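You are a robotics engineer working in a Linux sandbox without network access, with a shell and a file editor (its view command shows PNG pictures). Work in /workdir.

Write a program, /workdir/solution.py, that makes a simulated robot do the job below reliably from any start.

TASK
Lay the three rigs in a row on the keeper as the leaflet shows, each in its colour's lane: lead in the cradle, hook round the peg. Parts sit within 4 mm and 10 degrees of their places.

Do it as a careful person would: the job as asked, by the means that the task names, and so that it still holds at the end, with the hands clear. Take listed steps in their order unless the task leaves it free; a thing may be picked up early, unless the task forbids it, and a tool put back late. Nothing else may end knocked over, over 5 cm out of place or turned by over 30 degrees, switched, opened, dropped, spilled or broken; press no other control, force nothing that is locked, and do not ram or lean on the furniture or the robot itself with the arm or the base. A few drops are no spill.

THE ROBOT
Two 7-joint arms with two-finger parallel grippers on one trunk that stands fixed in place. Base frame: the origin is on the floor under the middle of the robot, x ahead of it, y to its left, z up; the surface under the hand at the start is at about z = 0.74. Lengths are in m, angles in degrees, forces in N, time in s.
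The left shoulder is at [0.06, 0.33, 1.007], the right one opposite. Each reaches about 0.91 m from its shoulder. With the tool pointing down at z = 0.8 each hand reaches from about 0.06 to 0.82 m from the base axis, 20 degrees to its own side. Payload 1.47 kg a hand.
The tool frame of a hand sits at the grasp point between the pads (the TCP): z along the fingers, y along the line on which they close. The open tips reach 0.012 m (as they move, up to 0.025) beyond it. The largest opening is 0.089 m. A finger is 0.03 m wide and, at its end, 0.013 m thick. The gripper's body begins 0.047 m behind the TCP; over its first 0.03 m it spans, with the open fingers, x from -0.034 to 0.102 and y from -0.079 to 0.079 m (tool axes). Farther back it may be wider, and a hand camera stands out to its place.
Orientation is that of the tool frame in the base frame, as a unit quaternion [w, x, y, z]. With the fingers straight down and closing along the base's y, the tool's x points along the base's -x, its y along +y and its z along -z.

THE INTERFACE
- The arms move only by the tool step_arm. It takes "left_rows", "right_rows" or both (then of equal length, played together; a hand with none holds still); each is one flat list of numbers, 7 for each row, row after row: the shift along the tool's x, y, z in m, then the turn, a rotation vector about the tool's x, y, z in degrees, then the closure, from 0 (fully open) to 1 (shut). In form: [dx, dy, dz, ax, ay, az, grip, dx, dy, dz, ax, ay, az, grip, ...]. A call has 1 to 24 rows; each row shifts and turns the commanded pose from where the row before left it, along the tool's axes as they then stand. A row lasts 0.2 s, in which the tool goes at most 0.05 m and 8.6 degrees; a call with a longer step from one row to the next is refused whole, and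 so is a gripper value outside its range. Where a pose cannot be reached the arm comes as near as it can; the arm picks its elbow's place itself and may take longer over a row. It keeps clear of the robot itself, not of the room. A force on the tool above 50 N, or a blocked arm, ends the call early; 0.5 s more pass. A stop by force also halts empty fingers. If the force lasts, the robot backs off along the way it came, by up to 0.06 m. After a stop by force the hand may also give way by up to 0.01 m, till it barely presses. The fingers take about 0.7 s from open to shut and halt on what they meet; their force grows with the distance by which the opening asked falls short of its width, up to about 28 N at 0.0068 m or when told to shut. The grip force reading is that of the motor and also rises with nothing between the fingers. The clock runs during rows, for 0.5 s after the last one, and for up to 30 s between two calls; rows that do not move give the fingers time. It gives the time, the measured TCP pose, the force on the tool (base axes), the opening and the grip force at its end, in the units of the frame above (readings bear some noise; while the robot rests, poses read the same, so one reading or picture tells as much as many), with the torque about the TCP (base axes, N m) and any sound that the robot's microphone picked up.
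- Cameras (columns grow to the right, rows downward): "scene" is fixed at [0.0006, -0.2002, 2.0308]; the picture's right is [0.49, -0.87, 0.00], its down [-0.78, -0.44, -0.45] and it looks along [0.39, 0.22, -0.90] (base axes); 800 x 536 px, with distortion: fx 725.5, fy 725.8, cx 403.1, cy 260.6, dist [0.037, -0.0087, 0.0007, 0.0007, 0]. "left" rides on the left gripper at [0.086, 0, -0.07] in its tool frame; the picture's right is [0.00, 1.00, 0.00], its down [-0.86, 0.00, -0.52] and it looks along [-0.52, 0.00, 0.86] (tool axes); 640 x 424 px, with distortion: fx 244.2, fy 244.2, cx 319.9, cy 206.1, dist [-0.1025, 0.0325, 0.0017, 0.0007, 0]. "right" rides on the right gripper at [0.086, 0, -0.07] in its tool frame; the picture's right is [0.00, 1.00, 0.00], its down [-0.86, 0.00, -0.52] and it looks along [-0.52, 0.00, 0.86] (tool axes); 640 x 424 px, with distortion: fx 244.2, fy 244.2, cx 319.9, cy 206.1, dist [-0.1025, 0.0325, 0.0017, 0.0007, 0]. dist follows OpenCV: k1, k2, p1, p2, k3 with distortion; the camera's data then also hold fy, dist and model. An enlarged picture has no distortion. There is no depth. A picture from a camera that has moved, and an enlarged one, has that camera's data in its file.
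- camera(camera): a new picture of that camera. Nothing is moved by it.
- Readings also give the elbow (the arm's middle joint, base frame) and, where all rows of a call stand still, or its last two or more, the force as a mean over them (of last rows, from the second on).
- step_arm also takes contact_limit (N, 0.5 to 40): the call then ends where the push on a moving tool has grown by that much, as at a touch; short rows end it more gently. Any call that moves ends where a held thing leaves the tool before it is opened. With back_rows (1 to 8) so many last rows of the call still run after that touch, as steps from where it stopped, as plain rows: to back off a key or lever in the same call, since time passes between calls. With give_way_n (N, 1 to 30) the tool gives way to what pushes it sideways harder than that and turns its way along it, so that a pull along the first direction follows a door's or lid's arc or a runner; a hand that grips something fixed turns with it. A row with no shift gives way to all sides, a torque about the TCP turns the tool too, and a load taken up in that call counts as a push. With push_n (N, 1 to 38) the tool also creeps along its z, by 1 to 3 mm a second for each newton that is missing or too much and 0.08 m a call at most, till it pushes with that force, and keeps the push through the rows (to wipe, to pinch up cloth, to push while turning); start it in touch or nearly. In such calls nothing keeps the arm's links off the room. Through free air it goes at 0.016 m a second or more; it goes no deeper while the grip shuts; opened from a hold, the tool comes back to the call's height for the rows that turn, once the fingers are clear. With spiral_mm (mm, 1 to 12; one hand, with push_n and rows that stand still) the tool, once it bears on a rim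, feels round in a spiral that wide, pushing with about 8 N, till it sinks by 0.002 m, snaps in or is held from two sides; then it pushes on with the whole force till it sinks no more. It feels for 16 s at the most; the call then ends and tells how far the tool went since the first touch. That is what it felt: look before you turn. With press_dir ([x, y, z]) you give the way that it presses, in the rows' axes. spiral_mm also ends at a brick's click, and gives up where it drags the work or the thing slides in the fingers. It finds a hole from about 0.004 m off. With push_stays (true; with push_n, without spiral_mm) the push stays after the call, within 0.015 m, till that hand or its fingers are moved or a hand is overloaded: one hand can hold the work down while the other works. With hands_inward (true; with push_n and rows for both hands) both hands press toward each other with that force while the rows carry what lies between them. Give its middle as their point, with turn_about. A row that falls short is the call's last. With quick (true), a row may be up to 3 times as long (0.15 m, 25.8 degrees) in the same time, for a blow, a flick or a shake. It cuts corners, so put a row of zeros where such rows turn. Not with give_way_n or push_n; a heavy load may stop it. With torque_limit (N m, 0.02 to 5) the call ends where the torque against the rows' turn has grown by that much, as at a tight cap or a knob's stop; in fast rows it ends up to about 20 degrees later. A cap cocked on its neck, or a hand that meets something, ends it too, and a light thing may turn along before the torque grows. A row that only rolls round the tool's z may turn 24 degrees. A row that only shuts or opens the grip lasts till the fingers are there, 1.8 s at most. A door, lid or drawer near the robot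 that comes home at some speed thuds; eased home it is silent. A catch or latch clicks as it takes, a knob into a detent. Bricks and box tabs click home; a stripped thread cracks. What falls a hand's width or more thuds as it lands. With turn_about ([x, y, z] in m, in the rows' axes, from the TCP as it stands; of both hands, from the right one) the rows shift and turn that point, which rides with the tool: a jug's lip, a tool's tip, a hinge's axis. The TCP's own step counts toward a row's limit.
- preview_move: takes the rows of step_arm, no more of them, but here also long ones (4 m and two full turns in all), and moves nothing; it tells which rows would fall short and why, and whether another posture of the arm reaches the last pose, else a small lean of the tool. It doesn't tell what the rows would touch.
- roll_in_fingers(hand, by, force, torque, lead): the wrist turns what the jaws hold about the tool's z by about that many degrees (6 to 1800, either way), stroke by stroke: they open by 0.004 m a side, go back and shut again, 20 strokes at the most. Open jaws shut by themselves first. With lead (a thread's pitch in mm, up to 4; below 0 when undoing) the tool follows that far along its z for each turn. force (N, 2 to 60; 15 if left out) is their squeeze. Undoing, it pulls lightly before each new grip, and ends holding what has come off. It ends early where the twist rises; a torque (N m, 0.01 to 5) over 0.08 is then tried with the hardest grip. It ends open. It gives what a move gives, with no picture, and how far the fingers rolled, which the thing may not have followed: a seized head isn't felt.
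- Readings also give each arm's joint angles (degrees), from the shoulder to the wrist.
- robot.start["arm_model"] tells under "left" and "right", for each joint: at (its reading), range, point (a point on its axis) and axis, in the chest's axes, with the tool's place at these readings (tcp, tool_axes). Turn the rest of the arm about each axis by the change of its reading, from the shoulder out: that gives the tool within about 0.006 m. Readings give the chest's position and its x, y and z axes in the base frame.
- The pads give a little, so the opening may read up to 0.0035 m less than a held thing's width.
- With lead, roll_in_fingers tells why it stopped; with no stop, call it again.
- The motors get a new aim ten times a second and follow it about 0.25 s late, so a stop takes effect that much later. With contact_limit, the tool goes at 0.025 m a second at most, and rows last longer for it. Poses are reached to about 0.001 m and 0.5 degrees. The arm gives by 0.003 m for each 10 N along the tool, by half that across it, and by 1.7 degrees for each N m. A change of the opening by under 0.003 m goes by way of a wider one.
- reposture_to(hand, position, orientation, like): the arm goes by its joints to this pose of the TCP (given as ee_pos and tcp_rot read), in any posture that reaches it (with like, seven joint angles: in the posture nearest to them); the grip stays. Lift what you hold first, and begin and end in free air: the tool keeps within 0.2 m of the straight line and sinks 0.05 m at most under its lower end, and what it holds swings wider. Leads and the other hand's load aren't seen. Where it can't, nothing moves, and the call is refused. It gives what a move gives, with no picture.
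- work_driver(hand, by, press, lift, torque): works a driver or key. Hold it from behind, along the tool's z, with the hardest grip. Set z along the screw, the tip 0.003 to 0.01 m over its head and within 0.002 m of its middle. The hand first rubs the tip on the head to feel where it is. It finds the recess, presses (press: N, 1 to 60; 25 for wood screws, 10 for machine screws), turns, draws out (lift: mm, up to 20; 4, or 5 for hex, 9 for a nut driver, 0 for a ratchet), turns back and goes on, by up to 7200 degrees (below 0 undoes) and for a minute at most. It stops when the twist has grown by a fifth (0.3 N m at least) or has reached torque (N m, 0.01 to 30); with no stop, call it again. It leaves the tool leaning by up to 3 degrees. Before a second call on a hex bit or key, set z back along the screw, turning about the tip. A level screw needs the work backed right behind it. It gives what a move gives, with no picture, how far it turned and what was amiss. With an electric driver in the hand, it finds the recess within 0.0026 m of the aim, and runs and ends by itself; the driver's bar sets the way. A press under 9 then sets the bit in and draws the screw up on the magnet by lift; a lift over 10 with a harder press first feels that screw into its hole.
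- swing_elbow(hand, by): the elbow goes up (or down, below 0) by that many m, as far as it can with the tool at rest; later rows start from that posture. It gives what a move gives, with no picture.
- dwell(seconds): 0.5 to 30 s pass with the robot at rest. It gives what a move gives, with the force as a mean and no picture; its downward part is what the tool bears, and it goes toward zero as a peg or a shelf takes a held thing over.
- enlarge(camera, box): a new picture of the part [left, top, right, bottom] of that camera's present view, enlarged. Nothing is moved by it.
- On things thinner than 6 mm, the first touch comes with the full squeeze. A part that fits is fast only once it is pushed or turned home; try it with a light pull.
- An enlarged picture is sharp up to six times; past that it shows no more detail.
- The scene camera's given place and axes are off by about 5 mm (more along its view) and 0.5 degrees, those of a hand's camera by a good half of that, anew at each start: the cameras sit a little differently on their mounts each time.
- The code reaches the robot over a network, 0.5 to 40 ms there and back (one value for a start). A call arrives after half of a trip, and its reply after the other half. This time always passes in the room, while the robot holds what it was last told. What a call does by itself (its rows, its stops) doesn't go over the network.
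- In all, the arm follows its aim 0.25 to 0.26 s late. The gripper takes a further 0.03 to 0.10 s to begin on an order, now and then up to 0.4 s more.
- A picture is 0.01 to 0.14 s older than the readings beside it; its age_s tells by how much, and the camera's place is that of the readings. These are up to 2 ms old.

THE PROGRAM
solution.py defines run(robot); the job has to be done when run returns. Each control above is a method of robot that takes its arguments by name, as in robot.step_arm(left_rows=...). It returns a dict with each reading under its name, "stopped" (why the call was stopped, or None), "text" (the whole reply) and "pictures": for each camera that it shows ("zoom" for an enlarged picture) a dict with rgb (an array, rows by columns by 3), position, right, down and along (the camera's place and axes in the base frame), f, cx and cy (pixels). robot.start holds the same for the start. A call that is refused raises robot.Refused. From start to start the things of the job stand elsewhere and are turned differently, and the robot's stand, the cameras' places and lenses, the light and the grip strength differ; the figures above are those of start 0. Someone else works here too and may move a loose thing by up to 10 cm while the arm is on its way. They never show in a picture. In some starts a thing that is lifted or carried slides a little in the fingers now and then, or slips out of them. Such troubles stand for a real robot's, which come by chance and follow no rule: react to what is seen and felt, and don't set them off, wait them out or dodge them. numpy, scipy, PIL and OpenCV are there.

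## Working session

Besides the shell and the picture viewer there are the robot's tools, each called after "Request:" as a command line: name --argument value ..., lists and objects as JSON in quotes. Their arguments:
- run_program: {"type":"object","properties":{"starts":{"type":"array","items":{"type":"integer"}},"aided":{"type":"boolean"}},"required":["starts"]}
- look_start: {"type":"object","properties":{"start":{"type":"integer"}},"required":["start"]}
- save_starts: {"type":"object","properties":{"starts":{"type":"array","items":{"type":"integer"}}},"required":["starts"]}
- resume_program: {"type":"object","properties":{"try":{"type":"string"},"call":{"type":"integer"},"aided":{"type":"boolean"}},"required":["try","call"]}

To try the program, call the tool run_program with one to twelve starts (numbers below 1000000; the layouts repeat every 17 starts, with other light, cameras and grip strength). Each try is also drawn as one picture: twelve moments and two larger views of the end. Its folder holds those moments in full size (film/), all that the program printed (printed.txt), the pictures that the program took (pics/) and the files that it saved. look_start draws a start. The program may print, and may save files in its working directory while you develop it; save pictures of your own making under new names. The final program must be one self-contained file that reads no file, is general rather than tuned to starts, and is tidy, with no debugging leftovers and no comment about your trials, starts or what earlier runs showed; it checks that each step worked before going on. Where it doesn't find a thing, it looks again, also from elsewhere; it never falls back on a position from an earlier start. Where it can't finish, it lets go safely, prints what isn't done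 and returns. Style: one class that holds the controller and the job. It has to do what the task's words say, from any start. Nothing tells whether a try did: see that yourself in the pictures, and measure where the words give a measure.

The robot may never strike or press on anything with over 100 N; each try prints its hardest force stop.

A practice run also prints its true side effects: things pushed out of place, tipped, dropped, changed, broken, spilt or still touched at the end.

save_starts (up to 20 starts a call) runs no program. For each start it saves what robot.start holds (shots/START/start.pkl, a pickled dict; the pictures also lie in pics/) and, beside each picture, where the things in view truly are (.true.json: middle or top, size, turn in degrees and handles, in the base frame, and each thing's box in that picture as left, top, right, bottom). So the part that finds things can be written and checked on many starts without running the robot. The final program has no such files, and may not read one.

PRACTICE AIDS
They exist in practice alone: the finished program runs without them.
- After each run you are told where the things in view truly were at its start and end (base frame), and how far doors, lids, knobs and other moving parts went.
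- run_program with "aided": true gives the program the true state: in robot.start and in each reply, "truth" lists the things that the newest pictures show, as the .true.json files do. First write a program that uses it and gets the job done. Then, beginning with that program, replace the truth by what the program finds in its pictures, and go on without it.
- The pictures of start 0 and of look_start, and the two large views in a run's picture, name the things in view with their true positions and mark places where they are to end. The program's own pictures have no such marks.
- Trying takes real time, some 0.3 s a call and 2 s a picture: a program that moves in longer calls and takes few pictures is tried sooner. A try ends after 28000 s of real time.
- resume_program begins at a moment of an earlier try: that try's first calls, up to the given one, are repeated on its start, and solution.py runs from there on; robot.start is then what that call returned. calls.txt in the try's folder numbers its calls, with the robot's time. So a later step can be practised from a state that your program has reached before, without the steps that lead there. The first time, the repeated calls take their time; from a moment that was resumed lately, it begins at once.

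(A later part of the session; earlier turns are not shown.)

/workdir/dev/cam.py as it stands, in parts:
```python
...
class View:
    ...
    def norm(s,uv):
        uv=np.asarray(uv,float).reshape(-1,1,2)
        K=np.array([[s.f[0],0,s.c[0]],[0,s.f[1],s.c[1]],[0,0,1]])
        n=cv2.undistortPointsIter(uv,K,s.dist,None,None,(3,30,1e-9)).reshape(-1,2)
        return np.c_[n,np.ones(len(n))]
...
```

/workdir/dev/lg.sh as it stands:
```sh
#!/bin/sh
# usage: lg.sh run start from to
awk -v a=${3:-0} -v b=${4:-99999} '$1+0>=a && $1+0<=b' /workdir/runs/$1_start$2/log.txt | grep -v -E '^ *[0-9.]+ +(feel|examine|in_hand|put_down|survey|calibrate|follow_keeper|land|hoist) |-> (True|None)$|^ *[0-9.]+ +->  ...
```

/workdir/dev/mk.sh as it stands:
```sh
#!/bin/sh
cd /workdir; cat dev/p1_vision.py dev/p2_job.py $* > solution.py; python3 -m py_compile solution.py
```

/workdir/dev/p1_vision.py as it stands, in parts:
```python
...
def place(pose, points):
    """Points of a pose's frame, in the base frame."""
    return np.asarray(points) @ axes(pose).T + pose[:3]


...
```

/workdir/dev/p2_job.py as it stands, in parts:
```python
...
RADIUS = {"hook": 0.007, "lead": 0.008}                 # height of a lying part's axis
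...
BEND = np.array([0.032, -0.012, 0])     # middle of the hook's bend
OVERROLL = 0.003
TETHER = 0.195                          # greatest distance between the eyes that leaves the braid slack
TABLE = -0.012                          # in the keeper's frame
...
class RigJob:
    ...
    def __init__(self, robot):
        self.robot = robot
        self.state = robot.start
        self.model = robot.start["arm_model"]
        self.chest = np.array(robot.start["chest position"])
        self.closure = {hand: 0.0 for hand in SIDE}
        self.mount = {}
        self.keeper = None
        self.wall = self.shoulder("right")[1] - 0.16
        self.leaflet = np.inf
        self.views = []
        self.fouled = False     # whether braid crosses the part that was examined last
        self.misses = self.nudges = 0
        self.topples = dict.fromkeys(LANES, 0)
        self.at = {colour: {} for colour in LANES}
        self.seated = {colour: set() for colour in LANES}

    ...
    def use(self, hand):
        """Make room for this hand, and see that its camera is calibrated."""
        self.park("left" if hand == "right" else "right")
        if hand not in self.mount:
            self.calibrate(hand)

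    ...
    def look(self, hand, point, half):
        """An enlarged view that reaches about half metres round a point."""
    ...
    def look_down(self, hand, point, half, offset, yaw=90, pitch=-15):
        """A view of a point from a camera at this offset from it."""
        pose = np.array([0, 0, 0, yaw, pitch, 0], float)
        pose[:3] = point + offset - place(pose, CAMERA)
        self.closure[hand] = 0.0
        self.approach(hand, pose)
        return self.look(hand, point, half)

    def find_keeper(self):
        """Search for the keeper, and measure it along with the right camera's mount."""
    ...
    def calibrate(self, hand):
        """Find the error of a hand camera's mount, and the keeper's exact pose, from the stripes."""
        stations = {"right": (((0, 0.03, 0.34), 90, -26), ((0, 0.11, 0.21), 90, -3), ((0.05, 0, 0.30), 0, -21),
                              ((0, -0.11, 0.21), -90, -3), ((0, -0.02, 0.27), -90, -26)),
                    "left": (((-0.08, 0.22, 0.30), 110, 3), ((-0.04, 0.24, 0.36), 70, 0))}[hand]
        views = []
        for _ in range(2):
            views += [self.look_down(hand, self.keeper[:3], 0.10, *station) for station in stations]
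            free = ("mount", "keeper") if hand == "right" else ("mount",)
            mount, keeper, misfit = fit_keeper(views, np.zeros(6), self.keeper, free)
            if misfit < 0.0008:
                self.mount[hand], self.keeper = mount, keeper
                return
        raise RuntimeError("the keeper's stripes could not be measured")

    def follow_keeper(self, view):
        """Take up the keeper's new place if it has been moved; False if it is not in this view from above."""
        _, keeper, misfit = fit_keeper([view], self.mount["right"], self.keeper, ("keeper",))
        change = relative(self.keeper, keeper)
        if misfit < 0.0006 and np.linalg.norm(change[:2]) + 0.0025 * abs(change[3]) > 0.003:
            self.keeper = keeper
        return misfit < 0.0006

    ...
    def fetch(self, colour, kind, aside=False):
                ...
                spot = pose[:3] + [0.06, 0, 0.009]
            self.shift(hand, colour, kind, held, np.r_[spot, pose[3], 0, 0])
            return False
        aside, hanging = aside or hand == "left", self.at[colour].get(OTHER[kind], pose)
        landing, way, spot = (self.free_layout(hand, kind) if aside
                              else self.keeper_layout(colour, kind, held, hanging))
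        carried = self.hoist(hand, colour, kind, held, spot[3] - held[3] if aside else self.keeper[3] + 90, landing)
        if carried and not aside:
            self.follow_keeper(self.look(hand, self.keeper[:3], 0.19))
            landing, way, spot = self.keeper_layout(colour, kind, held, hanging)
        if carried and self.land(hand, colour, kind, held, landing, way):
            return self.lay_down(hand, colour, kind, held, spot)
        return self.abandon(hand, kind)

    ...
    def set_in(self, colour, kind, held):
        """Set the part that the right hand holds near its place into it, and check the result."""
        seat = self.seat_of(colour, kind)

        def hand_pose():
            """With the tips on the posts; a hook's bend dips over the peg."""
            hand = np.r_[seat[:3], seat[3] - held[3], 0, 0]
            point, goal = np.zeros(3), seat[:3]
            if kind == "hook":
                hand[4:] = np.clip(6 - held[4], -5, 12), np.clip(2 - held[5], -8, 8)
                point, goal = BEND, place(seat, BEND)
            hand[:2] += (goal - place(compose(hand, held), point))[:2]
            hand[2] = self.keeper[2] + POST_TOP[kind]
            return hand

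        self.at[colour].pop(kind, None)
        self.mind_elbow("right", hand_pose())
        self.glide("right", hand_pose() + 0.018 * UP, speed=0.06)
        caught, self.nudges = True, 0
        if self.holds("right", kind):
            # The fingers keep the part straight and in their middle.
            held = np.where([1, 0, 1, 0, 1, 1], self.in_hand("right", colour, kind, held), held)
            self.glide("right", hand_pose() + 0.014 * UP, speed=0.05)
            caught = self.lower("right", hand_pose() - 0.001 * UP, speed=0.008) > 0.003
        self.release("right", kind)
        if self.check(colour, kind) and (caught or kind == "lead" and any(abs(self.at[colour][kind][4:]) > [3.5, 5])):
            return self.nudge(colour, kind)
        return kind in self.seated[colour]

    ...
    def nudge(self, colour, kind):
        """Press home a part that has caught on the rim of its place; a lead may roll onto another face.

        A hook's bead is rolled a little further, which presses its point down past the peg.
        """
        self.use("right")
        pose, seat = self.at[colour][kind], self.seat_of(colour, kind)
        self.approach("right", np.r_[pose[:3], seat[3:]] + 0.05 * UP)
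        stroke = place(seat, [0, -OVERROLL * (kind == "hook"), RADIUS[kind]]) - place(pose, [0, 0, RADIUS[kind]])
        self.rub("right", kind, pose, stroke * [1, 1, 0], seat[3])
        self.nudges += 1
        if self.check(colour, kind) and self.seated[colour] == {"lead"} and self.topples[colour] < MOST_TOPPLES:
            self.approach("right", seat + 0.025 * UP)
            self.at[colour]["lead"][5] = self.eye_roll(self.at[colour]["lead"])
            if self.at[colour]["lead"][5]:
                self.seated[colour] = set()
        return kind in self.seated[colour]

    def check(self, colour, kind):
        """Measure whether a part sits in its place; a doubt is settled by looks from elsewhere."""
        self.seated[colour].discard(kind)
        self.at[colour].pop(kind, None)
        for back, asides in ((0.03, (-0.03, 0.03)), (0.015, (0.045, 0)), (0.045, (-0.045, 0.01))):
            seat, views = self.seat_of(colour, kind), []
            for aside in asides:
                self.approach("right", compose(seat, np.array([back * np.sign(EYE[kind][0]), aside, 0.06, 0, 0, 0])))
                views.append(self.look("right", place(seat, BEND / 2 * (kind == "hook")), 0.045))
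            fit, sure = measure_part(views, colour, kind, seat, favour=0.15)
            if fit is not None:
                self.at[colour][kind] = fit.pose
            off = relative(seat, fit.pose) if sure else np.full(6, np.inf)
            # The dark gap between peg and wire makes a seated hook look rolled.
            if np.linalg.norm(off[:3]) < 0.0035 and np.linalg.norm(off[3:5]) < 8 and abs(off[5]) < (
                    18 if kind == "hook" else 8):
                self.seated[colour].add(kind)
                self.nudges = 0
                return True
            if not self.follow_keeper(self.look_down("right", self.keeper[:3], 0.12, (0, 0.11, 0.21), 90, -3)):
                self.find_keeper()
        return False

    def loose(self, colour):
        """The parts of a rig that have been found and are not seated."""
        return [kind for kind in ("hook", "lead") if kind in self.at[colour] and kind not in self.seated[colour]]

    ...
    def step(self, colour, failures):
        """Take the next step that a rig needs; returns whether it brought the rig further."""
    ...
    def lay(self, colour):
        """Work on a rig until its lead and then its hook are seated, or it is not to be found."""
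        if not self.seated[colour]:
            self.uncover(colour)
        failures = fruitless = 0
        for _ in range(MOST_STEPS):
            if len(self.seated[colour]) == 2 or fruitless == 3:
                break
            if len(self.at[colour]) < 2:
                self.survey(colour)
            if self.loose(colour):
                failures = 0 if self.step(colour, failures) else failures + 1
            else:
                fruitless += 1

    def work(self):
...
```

```bash
cd /workdir && W=190 dev/lg.sh 041 358 365 800 | grep -v "keeper\|-> \.$" | head -120
```

```text
365 -> False
365 -> False
365 seat_hook red
371 fol None [.4010 -.2336 .8215 76.2 -0.3 -0.2] off [-1.8 2.4 0.3] F [-0.7, -0.4, -0.2] w .0887 J3 1.6 cr .000
375 fit [67, 68] red hook [.4522 -.2227 .7620 75.7 -20.9 23.5] m0.28 w0.81 TRUE [ .4514 -.2221 .763 ] 77 t29
375 pick right red hook [.4522 -.2227 .7620 75.7 -20.9 23.5] .002
386 fol None [.4571 -.2296 .8042 75.5 -6.2 7.0] off [-1.3 -0.4 -8.8] F [0.0, 1.1, 0.4] w .0206 J3 -0.5 cr .000
386 -> None None
386 -> False
386 seat_hook red
391 fit [69, 70] red hook [.4532 -.2248 .7599 55.4 -16.7 65.6] m0.23 w0.73 TRUE [ .4522 -.2234 0.76 ] 58 t36
391 fit [69, 70] red hook [.4533 -.2240 .7616 55.5 -15.4 33.7] m0.25 w0.60 TRUE [ .4522 -.2234 0.76 ] 58 t36
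391 fit [69, 70] red hook [.4532 -.2249 .7596 54.6 -15.9 168.9] m0.25 w0.70 TRUE [ .4522 -.2234 0.76 ] 58 t36
391 pick right red hook [.4532 -.2248 .7599 55.4 -16.7 65.6] .002
399 -> [-.0013 .0000 -.0024 0.0 -10.7 58.6] None
401 fol the held thing left th [.4530 -.2238 .7797 55.8 -6.0 7.0] off [ -0.3 -0.3 -12.8] F [-0.5, 0.8, 0.5] w .0001 J3 1.1 cr .000
401 abandon right hook
404 -> False
404 -> False
404 seat_hook red
409 fit [71, 72] red hook [.4531 -.2251 .7592 53.1 -12.7 71.6] m0.28 w0.60 TRUE [ .4521 -.2243 0.76 ] 56 t22
409 fit [71, 72] red hook [.4533 -.2250 .7597 53.2 -9.8 180.9] m0.26 w0.70 TRUE [ .4521 -.2243 0.76 ] 56 t22
409 fit [71, 72] red hook [.4535 -.2226 .7625 220.5 38.8 165.7] m0.78 w0.51 TRUE [ .4521 -.2243 0.76 ] 56 t22
409 pick right red hook [.4533 -.2250 .7597 53.2 -9.8 180.9] .002
416 fol touch [.4542 -.2263 .7572 53.2 -5.1 7.2] off [ 1.1 -1.7 -0.6] F [0.5, 0.0, 0.1] w .0228 J3 2.9 cr .000
418 -> [.0001 .0000 -.0026 0.0 -4.7 173.6] None
419 fol the held thing left th [.4523 -.2258 .7769 53.3 -5.1 7.2] off [ -0.8 -0.6 -15.4] F [0.5, -1.0, 0.0] w 0.0 J3 2.7 cr .000
419 abandon right hook
422 -> False
422 -> False
422 fetch red hook
427 fit [73, 74] red hook [.4542 -.2251 .7599 53.0 -11.0 163.9] m0.27 w0.70 TRUE [ .4531 -.2243 0.76 ] 56 t21
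427 fit [73, 74] red hook [.4547 -.2244 .7616 53.7 -7.5 23.5] m0.31 w0.78 TRUE [ .4531 -.2243 0.76 ] 56 t21
427 fit [73, 74] red hook [.4548 -.2223 .7643 218.7 39.9 166.3] m0.87 w0.54 TRUE [ .4531 -.2243 0.76 ] 56 t21
427 pick right red hook [.4547 -.2244 .7616 53.7 -7.5 23.5] .005
434 fol touch [.4550 -.2250 .7601 53.4 -3.8 7.2] off [ 0.7 -1.3 3.4] F [1.0, -0.6, 1.2] w .0228 J3 4.6 cr .000
440 fol None [.4574 -.2300 .8053 53.4 -4.2 7.0] off [-2.1 -0.2 -5.2] F [0.1, -0.1, 0.6] w .0204 J3 4.1 cr .000
440 -> None None
440 -> False
440 fetch red hook
445 fit [75, 76] red hook [.4549 -.2243 .7622 53.1 -7.9 20.6] m0.35 w0.78 TRUE [ .453 -.2243 0.76 ] 56 t20
445 fit [75, 76] red hook [.4549 -.2242 .7623 53.1 -8.0 20.5] m0.36 w0.74 TRUE [ .453 -.2243 0.76 ] 56 t20
445 fit [75, 76] red hook [.4553 -.2218 .7661 220.1 41.0 167.5] m0.90 w0.49 TRUE [ .453 -.2243 0.76 ] 56 t20
445 pick right red hook [.4549 -.2243 .7622 53.1 -7.9 20.6] .005
454 -> [.0003 .0000 -.0006 0.0 -4.2 13.6] None
454 layout keep red hook [.0003 .0000 -.0006 0.0 -4.2 13.6] [.4490 -.4487 .7605 89.1 -0.1 0.5] way 90 [ .663 -.456 0.74 ] [.5309 -.2996 .7587 79.3 0.0 0.0]
455 fol the held thing left th [.4562 -.2253 .7750 53.4 -3.0 4.1] off [ 1.9 -1.2 -26.6] F [-0.3, 0.3, -0.5] w 0.0 J3 5.0 cr .000
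455 -> False
455 abandon right hook
459 -> False
459 -> False
471 -> {'hook': '[.4551 -.2243 .7609 54.0 -8.4 -153.8]', 'lead': '[.4474 -.4459 .7632 92.6 18.2 10.6]'}
471 fetch red lead
480 fit [81, 82] red lead [.4502 -.4496 .7606 89.1 0.1 2.2] m0.26 w1.00 TRUE [ .449 -.448 0.76 ] 90 t0
480 pick right red lead [.4502 -.4496 .7606 89.1 0.1 2.2] .005
484 fol touch [.4506 -.4487 .7626 89.2 0.1 2.3] off [0.6 0.9 7. ] F [-0.3, -0.9, 0.0] w .0268 J3 -4.0 cr .021
489 drag right lead [.4502 -.4496 .7606 89.1 0.1 2.2] [ .6562 -.7546 -0. ]
489 rub right lead [.4502 -.4496 .7606 89.1 0.1 2.2] [ .0197 -.0226 -0. ] 89.11583938495518
493 fol touch [.4457 -.4435 .7674 89.2 -0.0 -0.2] off [0.4 0.5 2.8] F [0.4, 0.6, 0.2] w 0.0 J3 -3.8 cr .018
497 -> None None
497 -> False
497 fetch red lead
502 fit [83, 84] red lead [.4496 -.4503 .7601 268.8 -0.7 0.3] m0.23 w1.00 TRUE [ .448 -.448 0.76 ] 89 t0
502 pick right red lead [.4496 -.4503 .7601 88.8 0.7 -0.3] .005
506 fol touch [.4505 -.4502 .7636 88.7 0.2 -0.4] off [0.8 0.1 8.5] F [-0.5, -0.4, 1.1] w .0263 J3 -4.8 cr .019
511 drag right lead [.4496 -.4503 .7601 88.8 0.7 -0.3] [ .7063 -.7079 0. ]
511 rub right lead [.4496 -.4503 .7601 88.8 0.7 -0.3] [ .0212 -.0212 0. ] 88.78811306672253
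514 fol touch [.4449 -.4450 .7671 88.7 0.0 0.2] off [ 0.6 -0.1 3. ] F [0.2, -0.8, -0.4] w 0.0 J3 -4.6 cr .018
518 fol None [.4663 -.4667 .7640 88.8 0.0 0.2] off [ 0.2 -0.5 -3.1] F [-0.2, 0.4, -0.1] w 0.0 J3 -5.1 cr .024
519 -> None None
519 -> False
519 fetch red hook
528 fit [85, 86] red hook [.4550 -.2253 .7598 53.0 -10.2 -182.4] m0.26 w0.61 TRUE [ .4541 -.2243 0.76 ] 56 t22
528 fit [85, 86] red hook [.4552 -.2251 .7604 53.5 -7.7 -35.6] m0.26 w0.69 TRUE [ .4541 -.2243 0.76 ] 56 t22
528 fit [85, 86] red hook [.4556 -.2224 .7642 221.9 39.0 166.5] m0.83 w0.34 TRUE [ .4541 -.2243 0.76 ] 56 t22
528 pick right red hook [.4552 -.2251 .7604 53.5 -7.7 -35.6] .005
535 fol touch [.4556 -.2255 .7598 53.6 -3.8 7.0] off [ 0.8 -1. 4.4] F [0.2, -1.2, 0.8] w .0228 J3 -1.9 cr .000
545 fol None [.4569 -.2301 .8043 53.5 -3.7 6.9] off [-1.5 -0.4 -7.4] F [-0.4, -1.4, 0.4] w .0206 J3 -2.6 cr .000
545 drag right hook [.4552 -.2251 .7604 53.5 -7.7 -35.6] [.8311 .5561 0. ]
545 rub right hook [.4552 -.2251 .7604 53.5 -7.7 -35.6] [.0249 .0167 0. ] 53.50727949940625
548 fol touch [.4505 -.2304 .7676 53.4 -0.2 -0.4] off [ 1.6 -1.2 4.2] F [-0.1, -0.4, 0.7] w .0003 J3 -1.7 cr .000
553 -> None None
553 -> False
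553 fetch red hook
558 fit [87, 88] red hook [.4532 -.2265 .7563 48.7 0.0 -14.3] m0.49 w0.33 TRUE [ .4535 -.2248 .759 ] 57 t27
558 fit [87, 88] red hook [.4544 -.2241 .7613 54.3 -9.4 26.3] m0.27 w0.76 TRUE [ .4535 -.2248 .759 ] 57 t27
558 fit [87, 88] red hook [.4549 -.2217 .7638 217.7 36.2 166.2] m0.90 w0.47 TRUE [ .4535 -.2248 .759 ] 57 t27
558 pick right red hook [.4544 -.2241 .7613 54.3 -9.4 26.3] .005
565 fol touch [.4539 -.2243 .7618 54.0 -4.7 7.0] off [-0.2 -0.8 5.4] F [1.2, -1.9, 0.8] w .0228 J3 -1.4 cr .000
574 fol None [.4558 -.2304 .8051 53.9 -4.8 6.9] off [-1.5 0. -6.7] F [-0.1, -1.0, -0.1] w .0206 J3 -2.2 cr .000
574 drag right hook [.4544 -.2241 .7613 54.3 -9.4 26.3] [-.3288 .9444 0. ]
574 rub right hook [.4544 -.2241 .7613 54.3 -9.4 26.3] [-.0099 .0283 0. ] 54.28960598396975
578 fol touch [.4569 -.2305 .7675 54.6 0.2 0.2] off [0. 0.7 3.2] F [0.2, -0.2, 1.2] w .0002 J3 -1.3 cr .000
583 -> None None
583 -> False
583 fetch red hook
588 fit [89, 90] red hook [.4551 -.2161 .7746 79.8 -5.5 31.4] m1.99 w0.20 TRUE [ .4532 -.2245 .761 ] 50 t9
588 fit [89, 90] red hook [.4539 -.2247 .7604 49.1 0.6 -2.3] m0.25 w0.87 TRUE [ .4532 -.2245 .761 ] 50 t9
588 pick right red hook [.4539 -.2247 .7604 49.1 0.6 -2.3] .005
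594 fol touch [.4552 -.2259 .7561 49.3 0.1 6.9] off [ 1.8 -1.6 0.6] F [0.6, -2.2, 1.0] w .0235 J3 -1.7 cr .000
596 -> [-.0006 .0000 -.0019 0.0 0.5 -9.0] None
596 layout keep red hook [-.0006 .0000 -.0019 0.0 0.5 -9.0] [.4645 -.4651 .7601 88.8 0.7 -0.3] way 89 [ .663 -.456 0.74 ] [.5309 -.2996 .7587 79.3 0.0 0.0]
612 layout keep red hook [-.0006 .0000 -.0019 0.0 0.5 -9.0] [.4645 -.4651 .7601 88.8 0.7 -0.3] way 89 [ .665 -.456 0.74 ] [.5348 -.2980 .7587 78.8 0.0 0.0]
631 fol touch [.5361 -.2977 .7654 78.7 -0.2 23.0] off [ 0.4 -0.2 15.3] F [0.3, 0.5, 0.8] w .0137 J3 4.8 cr .006
635 seat_lead red
640 fit [92, 93] red hook [.5379 -.2987 .7605 83.9 1.1 -20.9] m0.34 w0.66 TRUE [ .536 -.2994 .757 ] 85 t14
640 fit [92, 93] red hook [.5379 -.2995 .7591 84.3 -1.1 14.6] m0.24 w0.72 TRUE [ .536 -.2994 .757 ] 85 t14
640 fit [92, 93] red hook [.5379 -.2995 .7591 84.3 -1.1 14.6] m0.24 w0.72 TRUE [ .536 -.2994 .757 ] 85 t14
649 fit [94, 95] red lead [.6576 -.4123 .7478 87.4 0.3 1.9] m0.21 w1.00 TRUE [ .656 -0.41 .748] 88 t0
649 pick right red lead [.6576 -.4123 .7478 87.4 0.3 1.9] .004
656 -> [-.0001 .0000 .0041 0.0 0.0 0.1] None
664 set_in red lead [-.0001 .0000 .0041 0.0 0.0 0.1]
667 fit [96] red lead [.4523 -.4438 .7867 88.0 -2.8 -2.7] m0.28 w1.00 TRUE [ .451 -.442 .787] 89 t2
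670 fol touch [.4522 -.4467 .7639 88.9 0.2 -0.0] off [ 1.4 -0.5 1.2] F [1.0, -0.8, 0.0] w .0182 J3 -16.6 cr .011
674 check red lead
679 fit [97, 98] red lead [.4488 -.4482 .7599 268.9 -0.5 -1.3] m0.27 w1.00 TRUE [ .448 -.446 0.76 ] 90 t0
694 fit [100, 101] red lead [.4489 -.4484 .7601 88.9 0.6 0.4] m0.20 w1.00 TRUE [ .448 -.446 0.76 ] 90 t0
694 seat_hook red
700 fit [102, 103] red hook [.5370 -.2985 .7585 78.3 -0.6 12.8] m0.22 w0.81 TRUE [ .5357 -.2981 .757 ] 78 t14
700 pick right red hook [.5370 -.2985 .7585 78.3 -0.6 12.8] .002
```

```bash
cd /workdir && cat > dev/t_keep.py <<'E'
import re,glob,numpy as np
R=[];P=[];T=[]
for f in sorted(glob.glob('/workdir/runs/0[34]*_start*/log.txt')):
    run=f.split('/')[-2].replace('start','')
    L=open(f).read().split('\n'); cal=None; last=None
    for i,l in enumerate(L):
        if re.search(r' (check|fetch) ',l): last=re.search(r' (check|fetch) ',l)[1]
        g=re.search(r'keeper (\d+) \[([^]]*)\] \[([^]]*)\] \[([^]]*)\] (\S+) \[([^]]*)\]',l)
        if not g: continue
        k=np.array([float(x) for x in g[2].split()]); t=np.array([float(x) for x in g[6].split(',')])
        if cal is None: cal=k; t0=t; T.append((run,(k[:2]-t[:2])*1000)); continue
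        if 'follow_keeper' not in L[i-1] or float(g[5])>0.6: continue
        d=(k[:2]-cal[:2]-(t[:2]-t0[:2]))*1000
        (R if last=='fetch' else P).append((run,np.linalg.norm(d)+2.5*abs(k[3]-cal[3]),np.linalg.norm(t-t0)*1000))
for n,X in(('rough',R),('precise',P)):
    a=np.array([x[1] for x in X]); print(n,len(a),np.percentile(a,[50,75,90,95,99,100]).round(2), sorted({x[0] for x in X if x[1]>2.6}))
print('moved',sorted({(x[0],round(x[2])) for x in R+P if x[2]>1.5}))
print(sorted([(round(float(np.linalg.norm(d)),1),r) for r,d in T])[-14:], np.median([np.linalg.norm(d) for r,d in T]))
E
python3 dev/t_keep.py
```

```text
rough 411 [1.14 1.64 2.58 3.2  3.56 4.25] ['032_55', '033_58', '034_111', '038_326', '039_9', '040_358', '041_341', '041_358']
precise 174 [0.45 0.92 1.47 2.29 5.11 7.11] ['030_48', '032_50']
moved []
[(7.7, '032_62'), (7.7, '035_112'), (7.7, '039_2'), (7.8, '032_49'), (7.8, '032_59'), (7.8, '035_126'), (7.8, '038_309'), (7.8, '040_350'), (7.9, '039_9'), (8.0, '030_46'), (8.0, '030_48'), (8.0, '039_12'), (8.0, '041_341'), (8.1, '040_341')] 6.806614430096626
```

```bash
cd /workdir && cat >> dev/t_hookroll.py <<'E'
print('pitch good',np.percentile([r[6] for r in rows if r[7]<=2],[0,1,5,50,95,99,100]))
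pt=[]
for f in glob.glob('/workdir/runs/041_start*/log.txt'):
    for l in open(f):
        g=re.search(r' PT (\w+) \d+ (\d+) \[([^]]*)\]',l)
        if g: pt.append([int(g[2])]+[float(x) for x in g[3].split()]+[g[1].startswith('down')])
pt=np.array(pt); np.set_printoptions(suppress=True,precision=4,linewidth=160)
for n,m in(('good down',(pt[:,0]<=3)&(pt[:,-1]==1)),('raised',pt[:,0]>9)):
    print(n,m.sum()); print(np.percentile(pt[m][:,1:7],[0,1,50,99,100],axis=0))
E
python3 dev/t_hookroll.py 32 | tail -14
```

```text
('041_377', 'red', '34, 35', 'set', 6.3, -9.9, -0.9, 14, 0.95)
pitch good [-3.2   -2.662 -2.1   -0.1    2.2    3.     3.8  ]
good down 156
[[-0.001  -0.0014 -0.0006 -0.1    -2.5    -8.6   ]
 [-0.0008 -0.0014 -0.0004  0.     -2.135  -8.5   ]
 [-0.0001 -0.0006  0.0005  0.4    -0.8    -5.8   ]
 [ 0.0006  0.0001  0.0015  1.3     1.835  -3.265 ]
 [ 0.0006  0.0002  0.0016  1.4     2.     -2.8   ]]
raised 104
[[ -0.0011  -0.0008  -0.0002  -1.      -3.3    -11.6   ]
 [ -0.0008  -0.0006  -0.0002  -0.797   -3.197  -11.497 ]
 [ -0.0001   0.0004   0.0006  -0.2     -2.1     -9.35  ]
 [  0.0004   0.0011   0.0013   2.479   -0.512   -7.303 ]
 [  0.0005   0.0012   0.0015   2.9      0.2     -1.3   ]]
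```

```bash
cd /workdir && python3 - <<'E'
s=open('dev/p2_job.py').read()
def rep(a,b):
    global s
    assert s.count(a)==1,(s.count(a),a); s=s.replace(a,b)
rep('''OVERROLL = 0.003
''','''MOST_TILT = {"hook": (5.5, 14), "lead": (8, 8)}  # seen swing and roll; by its peg a hook looks more rolled than it is
OVERROLL = 0.0035                       # stroke that presses a seated hook's point down
''')
rep('''        """Press home a part that has caught on the rim of its place; a lead may roll onto another face.

        A hook's bead is rolled a little further, which presses its point down past the peg.
        """''','''        """Press home a part that has caught on the rim of its place; a lead may roll onto another face.

        A hook's point may rest on the peg's shoulder unseen, so a seated hook's bead is rolled toward it.
        """''')
rep('''        stroke = place(seat, [0, -OVERROLL * (kind == "hook"), RADIUS[kind]]) - place(pose, [0, 0, RADIUS[kind]])
''','''        overroll = OVERROLL * (kind == "hook" and kind in self.seated[colour])
        stroke = place(seat, [0, -overroll, RADIUS[kind]]) - place(pose, [0, 0, RADIUS[kind]])
''')
rep('''        if self.check(colour, kind) and (caught or kind == "lead" and any(abs(self.at[colour][kind][4:]) > [3.5, 5])):''',
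'''        if self.check(colour, kind) and kind == "lead" and (caught or any(abs(self.at[colour][kind][4:]) > [3.5, 5])):''')
rep('''            # The dark gap between peg and wire makes a seated hook look rolled.
            if np.linalg.norm(off[:3]) < 0.0035 and np.linalg.norm(off[3:5]) < 8 and abs(off[5]) < (
                    18 if kind == "hook" else 8):
''','''            if np.linalg.norm(off[:3]) < 0.0035 and all(np.abs([np.linalg.norm(off[3:5]), off[5]]) < MOST_TILT[kind]):
''')
rep('''            if not self.follow_keeper(self.look_down("right", self.keeper[:3], 0.12, (0, 0.11, 0.21), 90, -3)):
                self.find_keeper()
''','''            if not self.follow_keeper(self.look_down("right", self.keeper[:3], 0.12, (0, 0.11, 0.21), 90, -3), 0.003):
                self.find_keeper()
            self.use("right")
''')
rep('''            self.follow_keeper(self.look(hand, self.keeper[:3], 0.19))''','''            self.follow_keeper(self.look(hand, self.keeper[:3], 0.19), 0.008)''')
rep('''    def follow_keeper(self, view):
        """Take up the keeper's new place if it has been moved; False if it is not in this view from above."""
''','''    def follow_keeper(self, view, tolerance):
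        """Take up the keeper's rough new place if it has been moved; False if it is not in this view from above."""
''')
rep('''+ 0.0025 * abs(change[3]) > 0.003:
            self.keeper = keeper
''','''+ 0.0025 * abs(change[3]) > tolerance:
            self.keeper = keeper
            self.calibrated.discard("right")
''')
rep('''        self.mount = {}
''','''        self.mount = {}
        self.calibrated = set()
''')
rep('''        """Make room for this hand, and see that its camera is calibrated."""''','''        """Make room for this hand, and see that its camera is calibrated on the keeper as that now stands."""''')
rep('''        if hand not in self.mount:
''','''        if hand not in self.calibrated:
''')
rep('''                self.mount[hand], self.keeper = mount, keeper
''','''                self.mount[hand], self.keeper = mount, keeper
                self.calibrated.add(hand)
''')
rep('''            if self.loose(colour):
                failures = 0 if self.step(colour, failures) else failures + 1
            else:
                fruitless += 1
''','''            if not self.loose(colour):
                fruitless += 1
                continue
            failures = 0 if self.step(colour, failures) else failures + 1
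            if len(self.seated[colour]) == 2:
                self.nudge(colour, "hook")
''')
open('dev/p2_job.py','w').write(s)
E
awk 'length>120{print FILENAME": "FNR}' dev/p1_vision.py dev/p2_job.py; dev/mk.sh; python3 -m pyflakes solution.py 2>&1 | head; diff dev/final_a.py solution.py
```

```text
python3.13: No module named pyflakes
552a553,558
> def green_lines(view):
>     """For each pixel on a thin line, how much greener it is than what lies beside that line."""
>     red, green, _ = cv2.split(np.log(cv2.GaussianBlur(view.rgb.astype(np.float32), (0, 0), 0.7) + 20))
>     return cv2.morphologyEx(green - red, cv2.MORPH_TOPHAT, disc(3))
> 
> 
555,556c561
<     red, green, _ = cv2.split(np.log(cv2.GaussianBlur(view.rgb.astype(np.float32), (0, 0), 0.7) + 20))
<     line = cv2.morphologyEx(green - red, cv2.MORPH_TOPHAT, disc(3))
---
>     line = green_lines(view)
581c586
<     braid = view.masks["braid"].astype(np.float32)
---
>     braid = (view.masks["braid"] if kind == "hook" else green_lines(view) > 0.12).astype(np.float32)
622c627
< LEAFLET_GAP = 0.27                      # from the keeper's middle, past the blue lane
---
> LEAFLET_GAP = 0.26                      # from the keeper's middle, past the blue lane
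635a641,642
> MOST_TILT = {"hook": (5.5, 14), "lead": (8, 8)}  # seen swing and roll; by its peg a hook looks more rolled than it is
> OVERROLL = 0.0035                       # stroke that presses a seated hook's point down
658a666
>         self.calibrated = set()
693,695c701,706
<         """The pose with its yaw counted, and kept, within the range of the last joint."""
<         heading = self.heading(hand, pose)
<         return np.r_[pose[:3], heading + np.clip(wrap(pose[3] - heading), -limit, limit), pose[4:]]
---
>         """The pose with its yaw counted, and kept, within the range of the last joint.
> 
>         A yaw midway between that range's ends goes to the end that the joint is nearer to.
>         """
>         heading, bias = self.heading(hand, pose), -0.06 * SIDE[hand] * self.state[hand + "_joint angles"][6]
>         return np.r_[pose[:3], heading + np.clip(wrap(pose[3] - heading - bias) + bias, -limit, limit), pose[4:]]
717c728
<         def moved(marks, free, joints):
---
>         def turned(marks, free, joints):
726,727c737,738
<         free = least_squares(lambda free: (moved(tool, free, 7) - goal).ravel(), guess, x_scale=50, max_nfev=40).x
<         return np.insert(free, 2, swivel), moved(points[3] - ELBOW_HOUSING * joint_axes[3], free, 3)
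---
>         free = least_squares(lambda free: (turned(tool, free, 7) - goal).ravel(), guess, x_scale=50, max_nfev=40).x
>         return np.insert(free, 2, swivel), turned(points[3] - ELBOW_HOUSING * joint_axes[3], free, 3)
766a778,784
>     def moved(self, reply):
>         """Keep the readings that a move ends with; False if it was stopped."""
>         self.state = reply
>         if "left the tool" in (reply["stopped"] or ""):
>             print("A part has slipped from the fingers.")
>         return not reply["stopped"]
> 
783,784c801,802
<             self.state = self.robot.reposture_to(hand=hand, position=place(target, [0, 0, TIP]).tolist(),
<                                                  orientation=[w, x, y, z], like=joints.tolist())
---
>             return self.moved(self.robot.reposture_to(hand=hand, position=place(target, [0, 0, TIP]).tolist(),
>                                                       orientation=[w, x, y, z], like=joints.tolist()))
787d804
<         return not self.state["stopped"]
832,833c849
<         self.state = self.robot.step_arm(**{hand + "_rows": rows}, **options)
<         return not self.state["stopped"]
---
>         return self.moved(self.robot.step_arm(**{hand + "_rows": rows}, **options))
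836c852
<         self.state = self.robot.step_arm(**{hand + "_rows": [0, 0, 0, 0, 0, 0, self.closure[hand]] * rows})
---
>         self.moved(self.robot.step_arm(**{hand + "_rows": [0, 0, 0, 0, 0, 0, self.closure[hand]] * rows}))
889c905
<         """Make room for this hand, and see that its camera is calibrated."""
---
>         """Make room for this hand, and see that its camera is calibrated on the keeper as that now stands."""
891c907
<         if hand not in self.mount:
---
>         if hand not in self.calibrated:
944a961
>                 self.calibrated.add(hand)
948,949c965,966
<     def follow_keeper(self, view):
<         """Take up the keeper's new place if it has been moved; False if it is not in this view from above."""
---
>     def follow_keeper(self, view, tolerance):
>         """Take up the keeper's rough new place if it has been moved; False if it is not in this view from above."""
951,952c968,969
<         moved = relative(self.keeper, keeper)
<         if misfit < 0.0006 and np.linalg.norm(moved[:2]) + 0.0025 * abs(moved[3]) > 0.003:
---
>         change = relative(self.keeper, keeper)
>         if misfit < 0.0006 and np.linalg.norm(change[:2]) + 0.0025 * abs(change[3]) > tolerance:
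953a971
>             self.calibrated.discard("right")
1003c1021
<         """Where the held part now sits in the hand's frame; the fingers keep it straight and in their middle."""
---
>         """Where the held part is now seen, in the hand's frame."""
1009c1027
<                 return np.where([1, 0, 1, 0, 1, 1], relative(self.pose(hand), fit.pose), held)
---
>                 return relative(self.pose(hand), fit.pose)
1114a1133
>         ends = pose[:3] + np.outer([-0.25, 0.75], stroke)
1116,1117c1135,1136
<                   + 180 * (not self.camera_is_clear(np.r_[pose[:3], yaw, 0, 0])))
<         self.rub(hand, "hook", np.r_[place(pose, [-0.002, 0, 0]), pose[3:]], stroke, yaw)
---
>                   + 180 * (not all(self.camera_is_clear(np.r_[end, yaw, 0, 0]) for end in ends)))
>         self.rub(hand, "hook", np.r_[place(pose, [-0.005, 0, 0]), pose[3:]], stroke, yaw)
1281c1300
<             self.follow_keeper(self.look(hand, self.keeper[:3], 0.19))
---
>             self.follow_keeper(self.look(hand, self.keeper[:3], 0.19), 0.008)
1376c1395,1396
<             held = self.in_hand("right", colour, kind, held)
---
>             # The fingers keep the part straight and in their middle.
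>             held = np.where([1, 0, 1, 0, 1, 1], self.in_hand("right", colour, kind, held), held)
1380c1400
<         if self.check(colour, kind) and (caught or kind == "lead" and abs(self.at[colour][kind][5]) > 5):
---
>         if self.check(colour, kind) and kind == "lead" and (caught or any(abs(self.at[colour][kind][4:]) > [3.5, 5])):
1389c1409,1412
<         """Press home a part that has caught on the rim of its place; a lead may roll onto another face."""
---
>         """Press home a part that has caught on the rim of its place; a lead may roll onto another face.
> 
>         A hook's point may rest on the peg's shoulder unseen, so a seated hook's bead is rolled toward it.
>         """
1393,1394c1416,1418
<         top = [0, 0, RADIUS[kind]]
<         self.rub("right", kind, pose, (place(seat, top) - place(pose, top)) * [1, 1, 0], seat[3])
---
>         overroll = OVERROLL * (kind == "hook" and kind in self.seated[colour])
>         stroke = place(seat, [0, -overroll, RADIUS[kind]]) - place(pose, [0, 0, RADIUS[kind]])
>         self.rub("right", kind, pose, stroke * [1, 1, 0], seat[3])
1416,1418c1440
<             # The dark gap between peg and wire makes a seated hook look rolled.
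<             if np.linalg.norm(off[:3]) < 0.0035 and np.linalg.norm(off[3:5]) < 8 and abs(off[5]) < (
<                     18 if kind == "hook" else 8):
---
>             if np.linalg.norm(off[:3]) < 0.0035 and all(np.abs([np.linalg.norm(off[3:5]), off[5]]) < MOST_TILT[kind]):
1422c1444
<             if not self.follow_keeper(self.look_down("right", self.keeper[:3], 0.12, (0, 0.11, 0.21), 90, -3)):
---
>             if not self.follow_keeper(self.look_down("right", self.keeper[:3], 0.12, (0, 0.11, 0.21), 90, -3), 0.003):
1423a1446
>             self.use("right")
1496,1498c1519
<             if self.loose(colour):
<                 failures = 0 if self.step(colour, failures) else failures + 1
<             else:
---
>             if not self.loose(colour):
1499a1521,1524
>                 continue
>             failures = 0 if self.step(colour, failures) else failures + 1
>             if len(self.seated[colour]) == 2:
>                 self.nudge(colour, "hook")
```

```bash
cd /workdir && dev/mk.sh && cp solution.py dev/final_b.py && python3 -c "import solution; print('ok')" && grep -n "development\|truth\|pickle\|open(" solution.py
```

```text
ok
```

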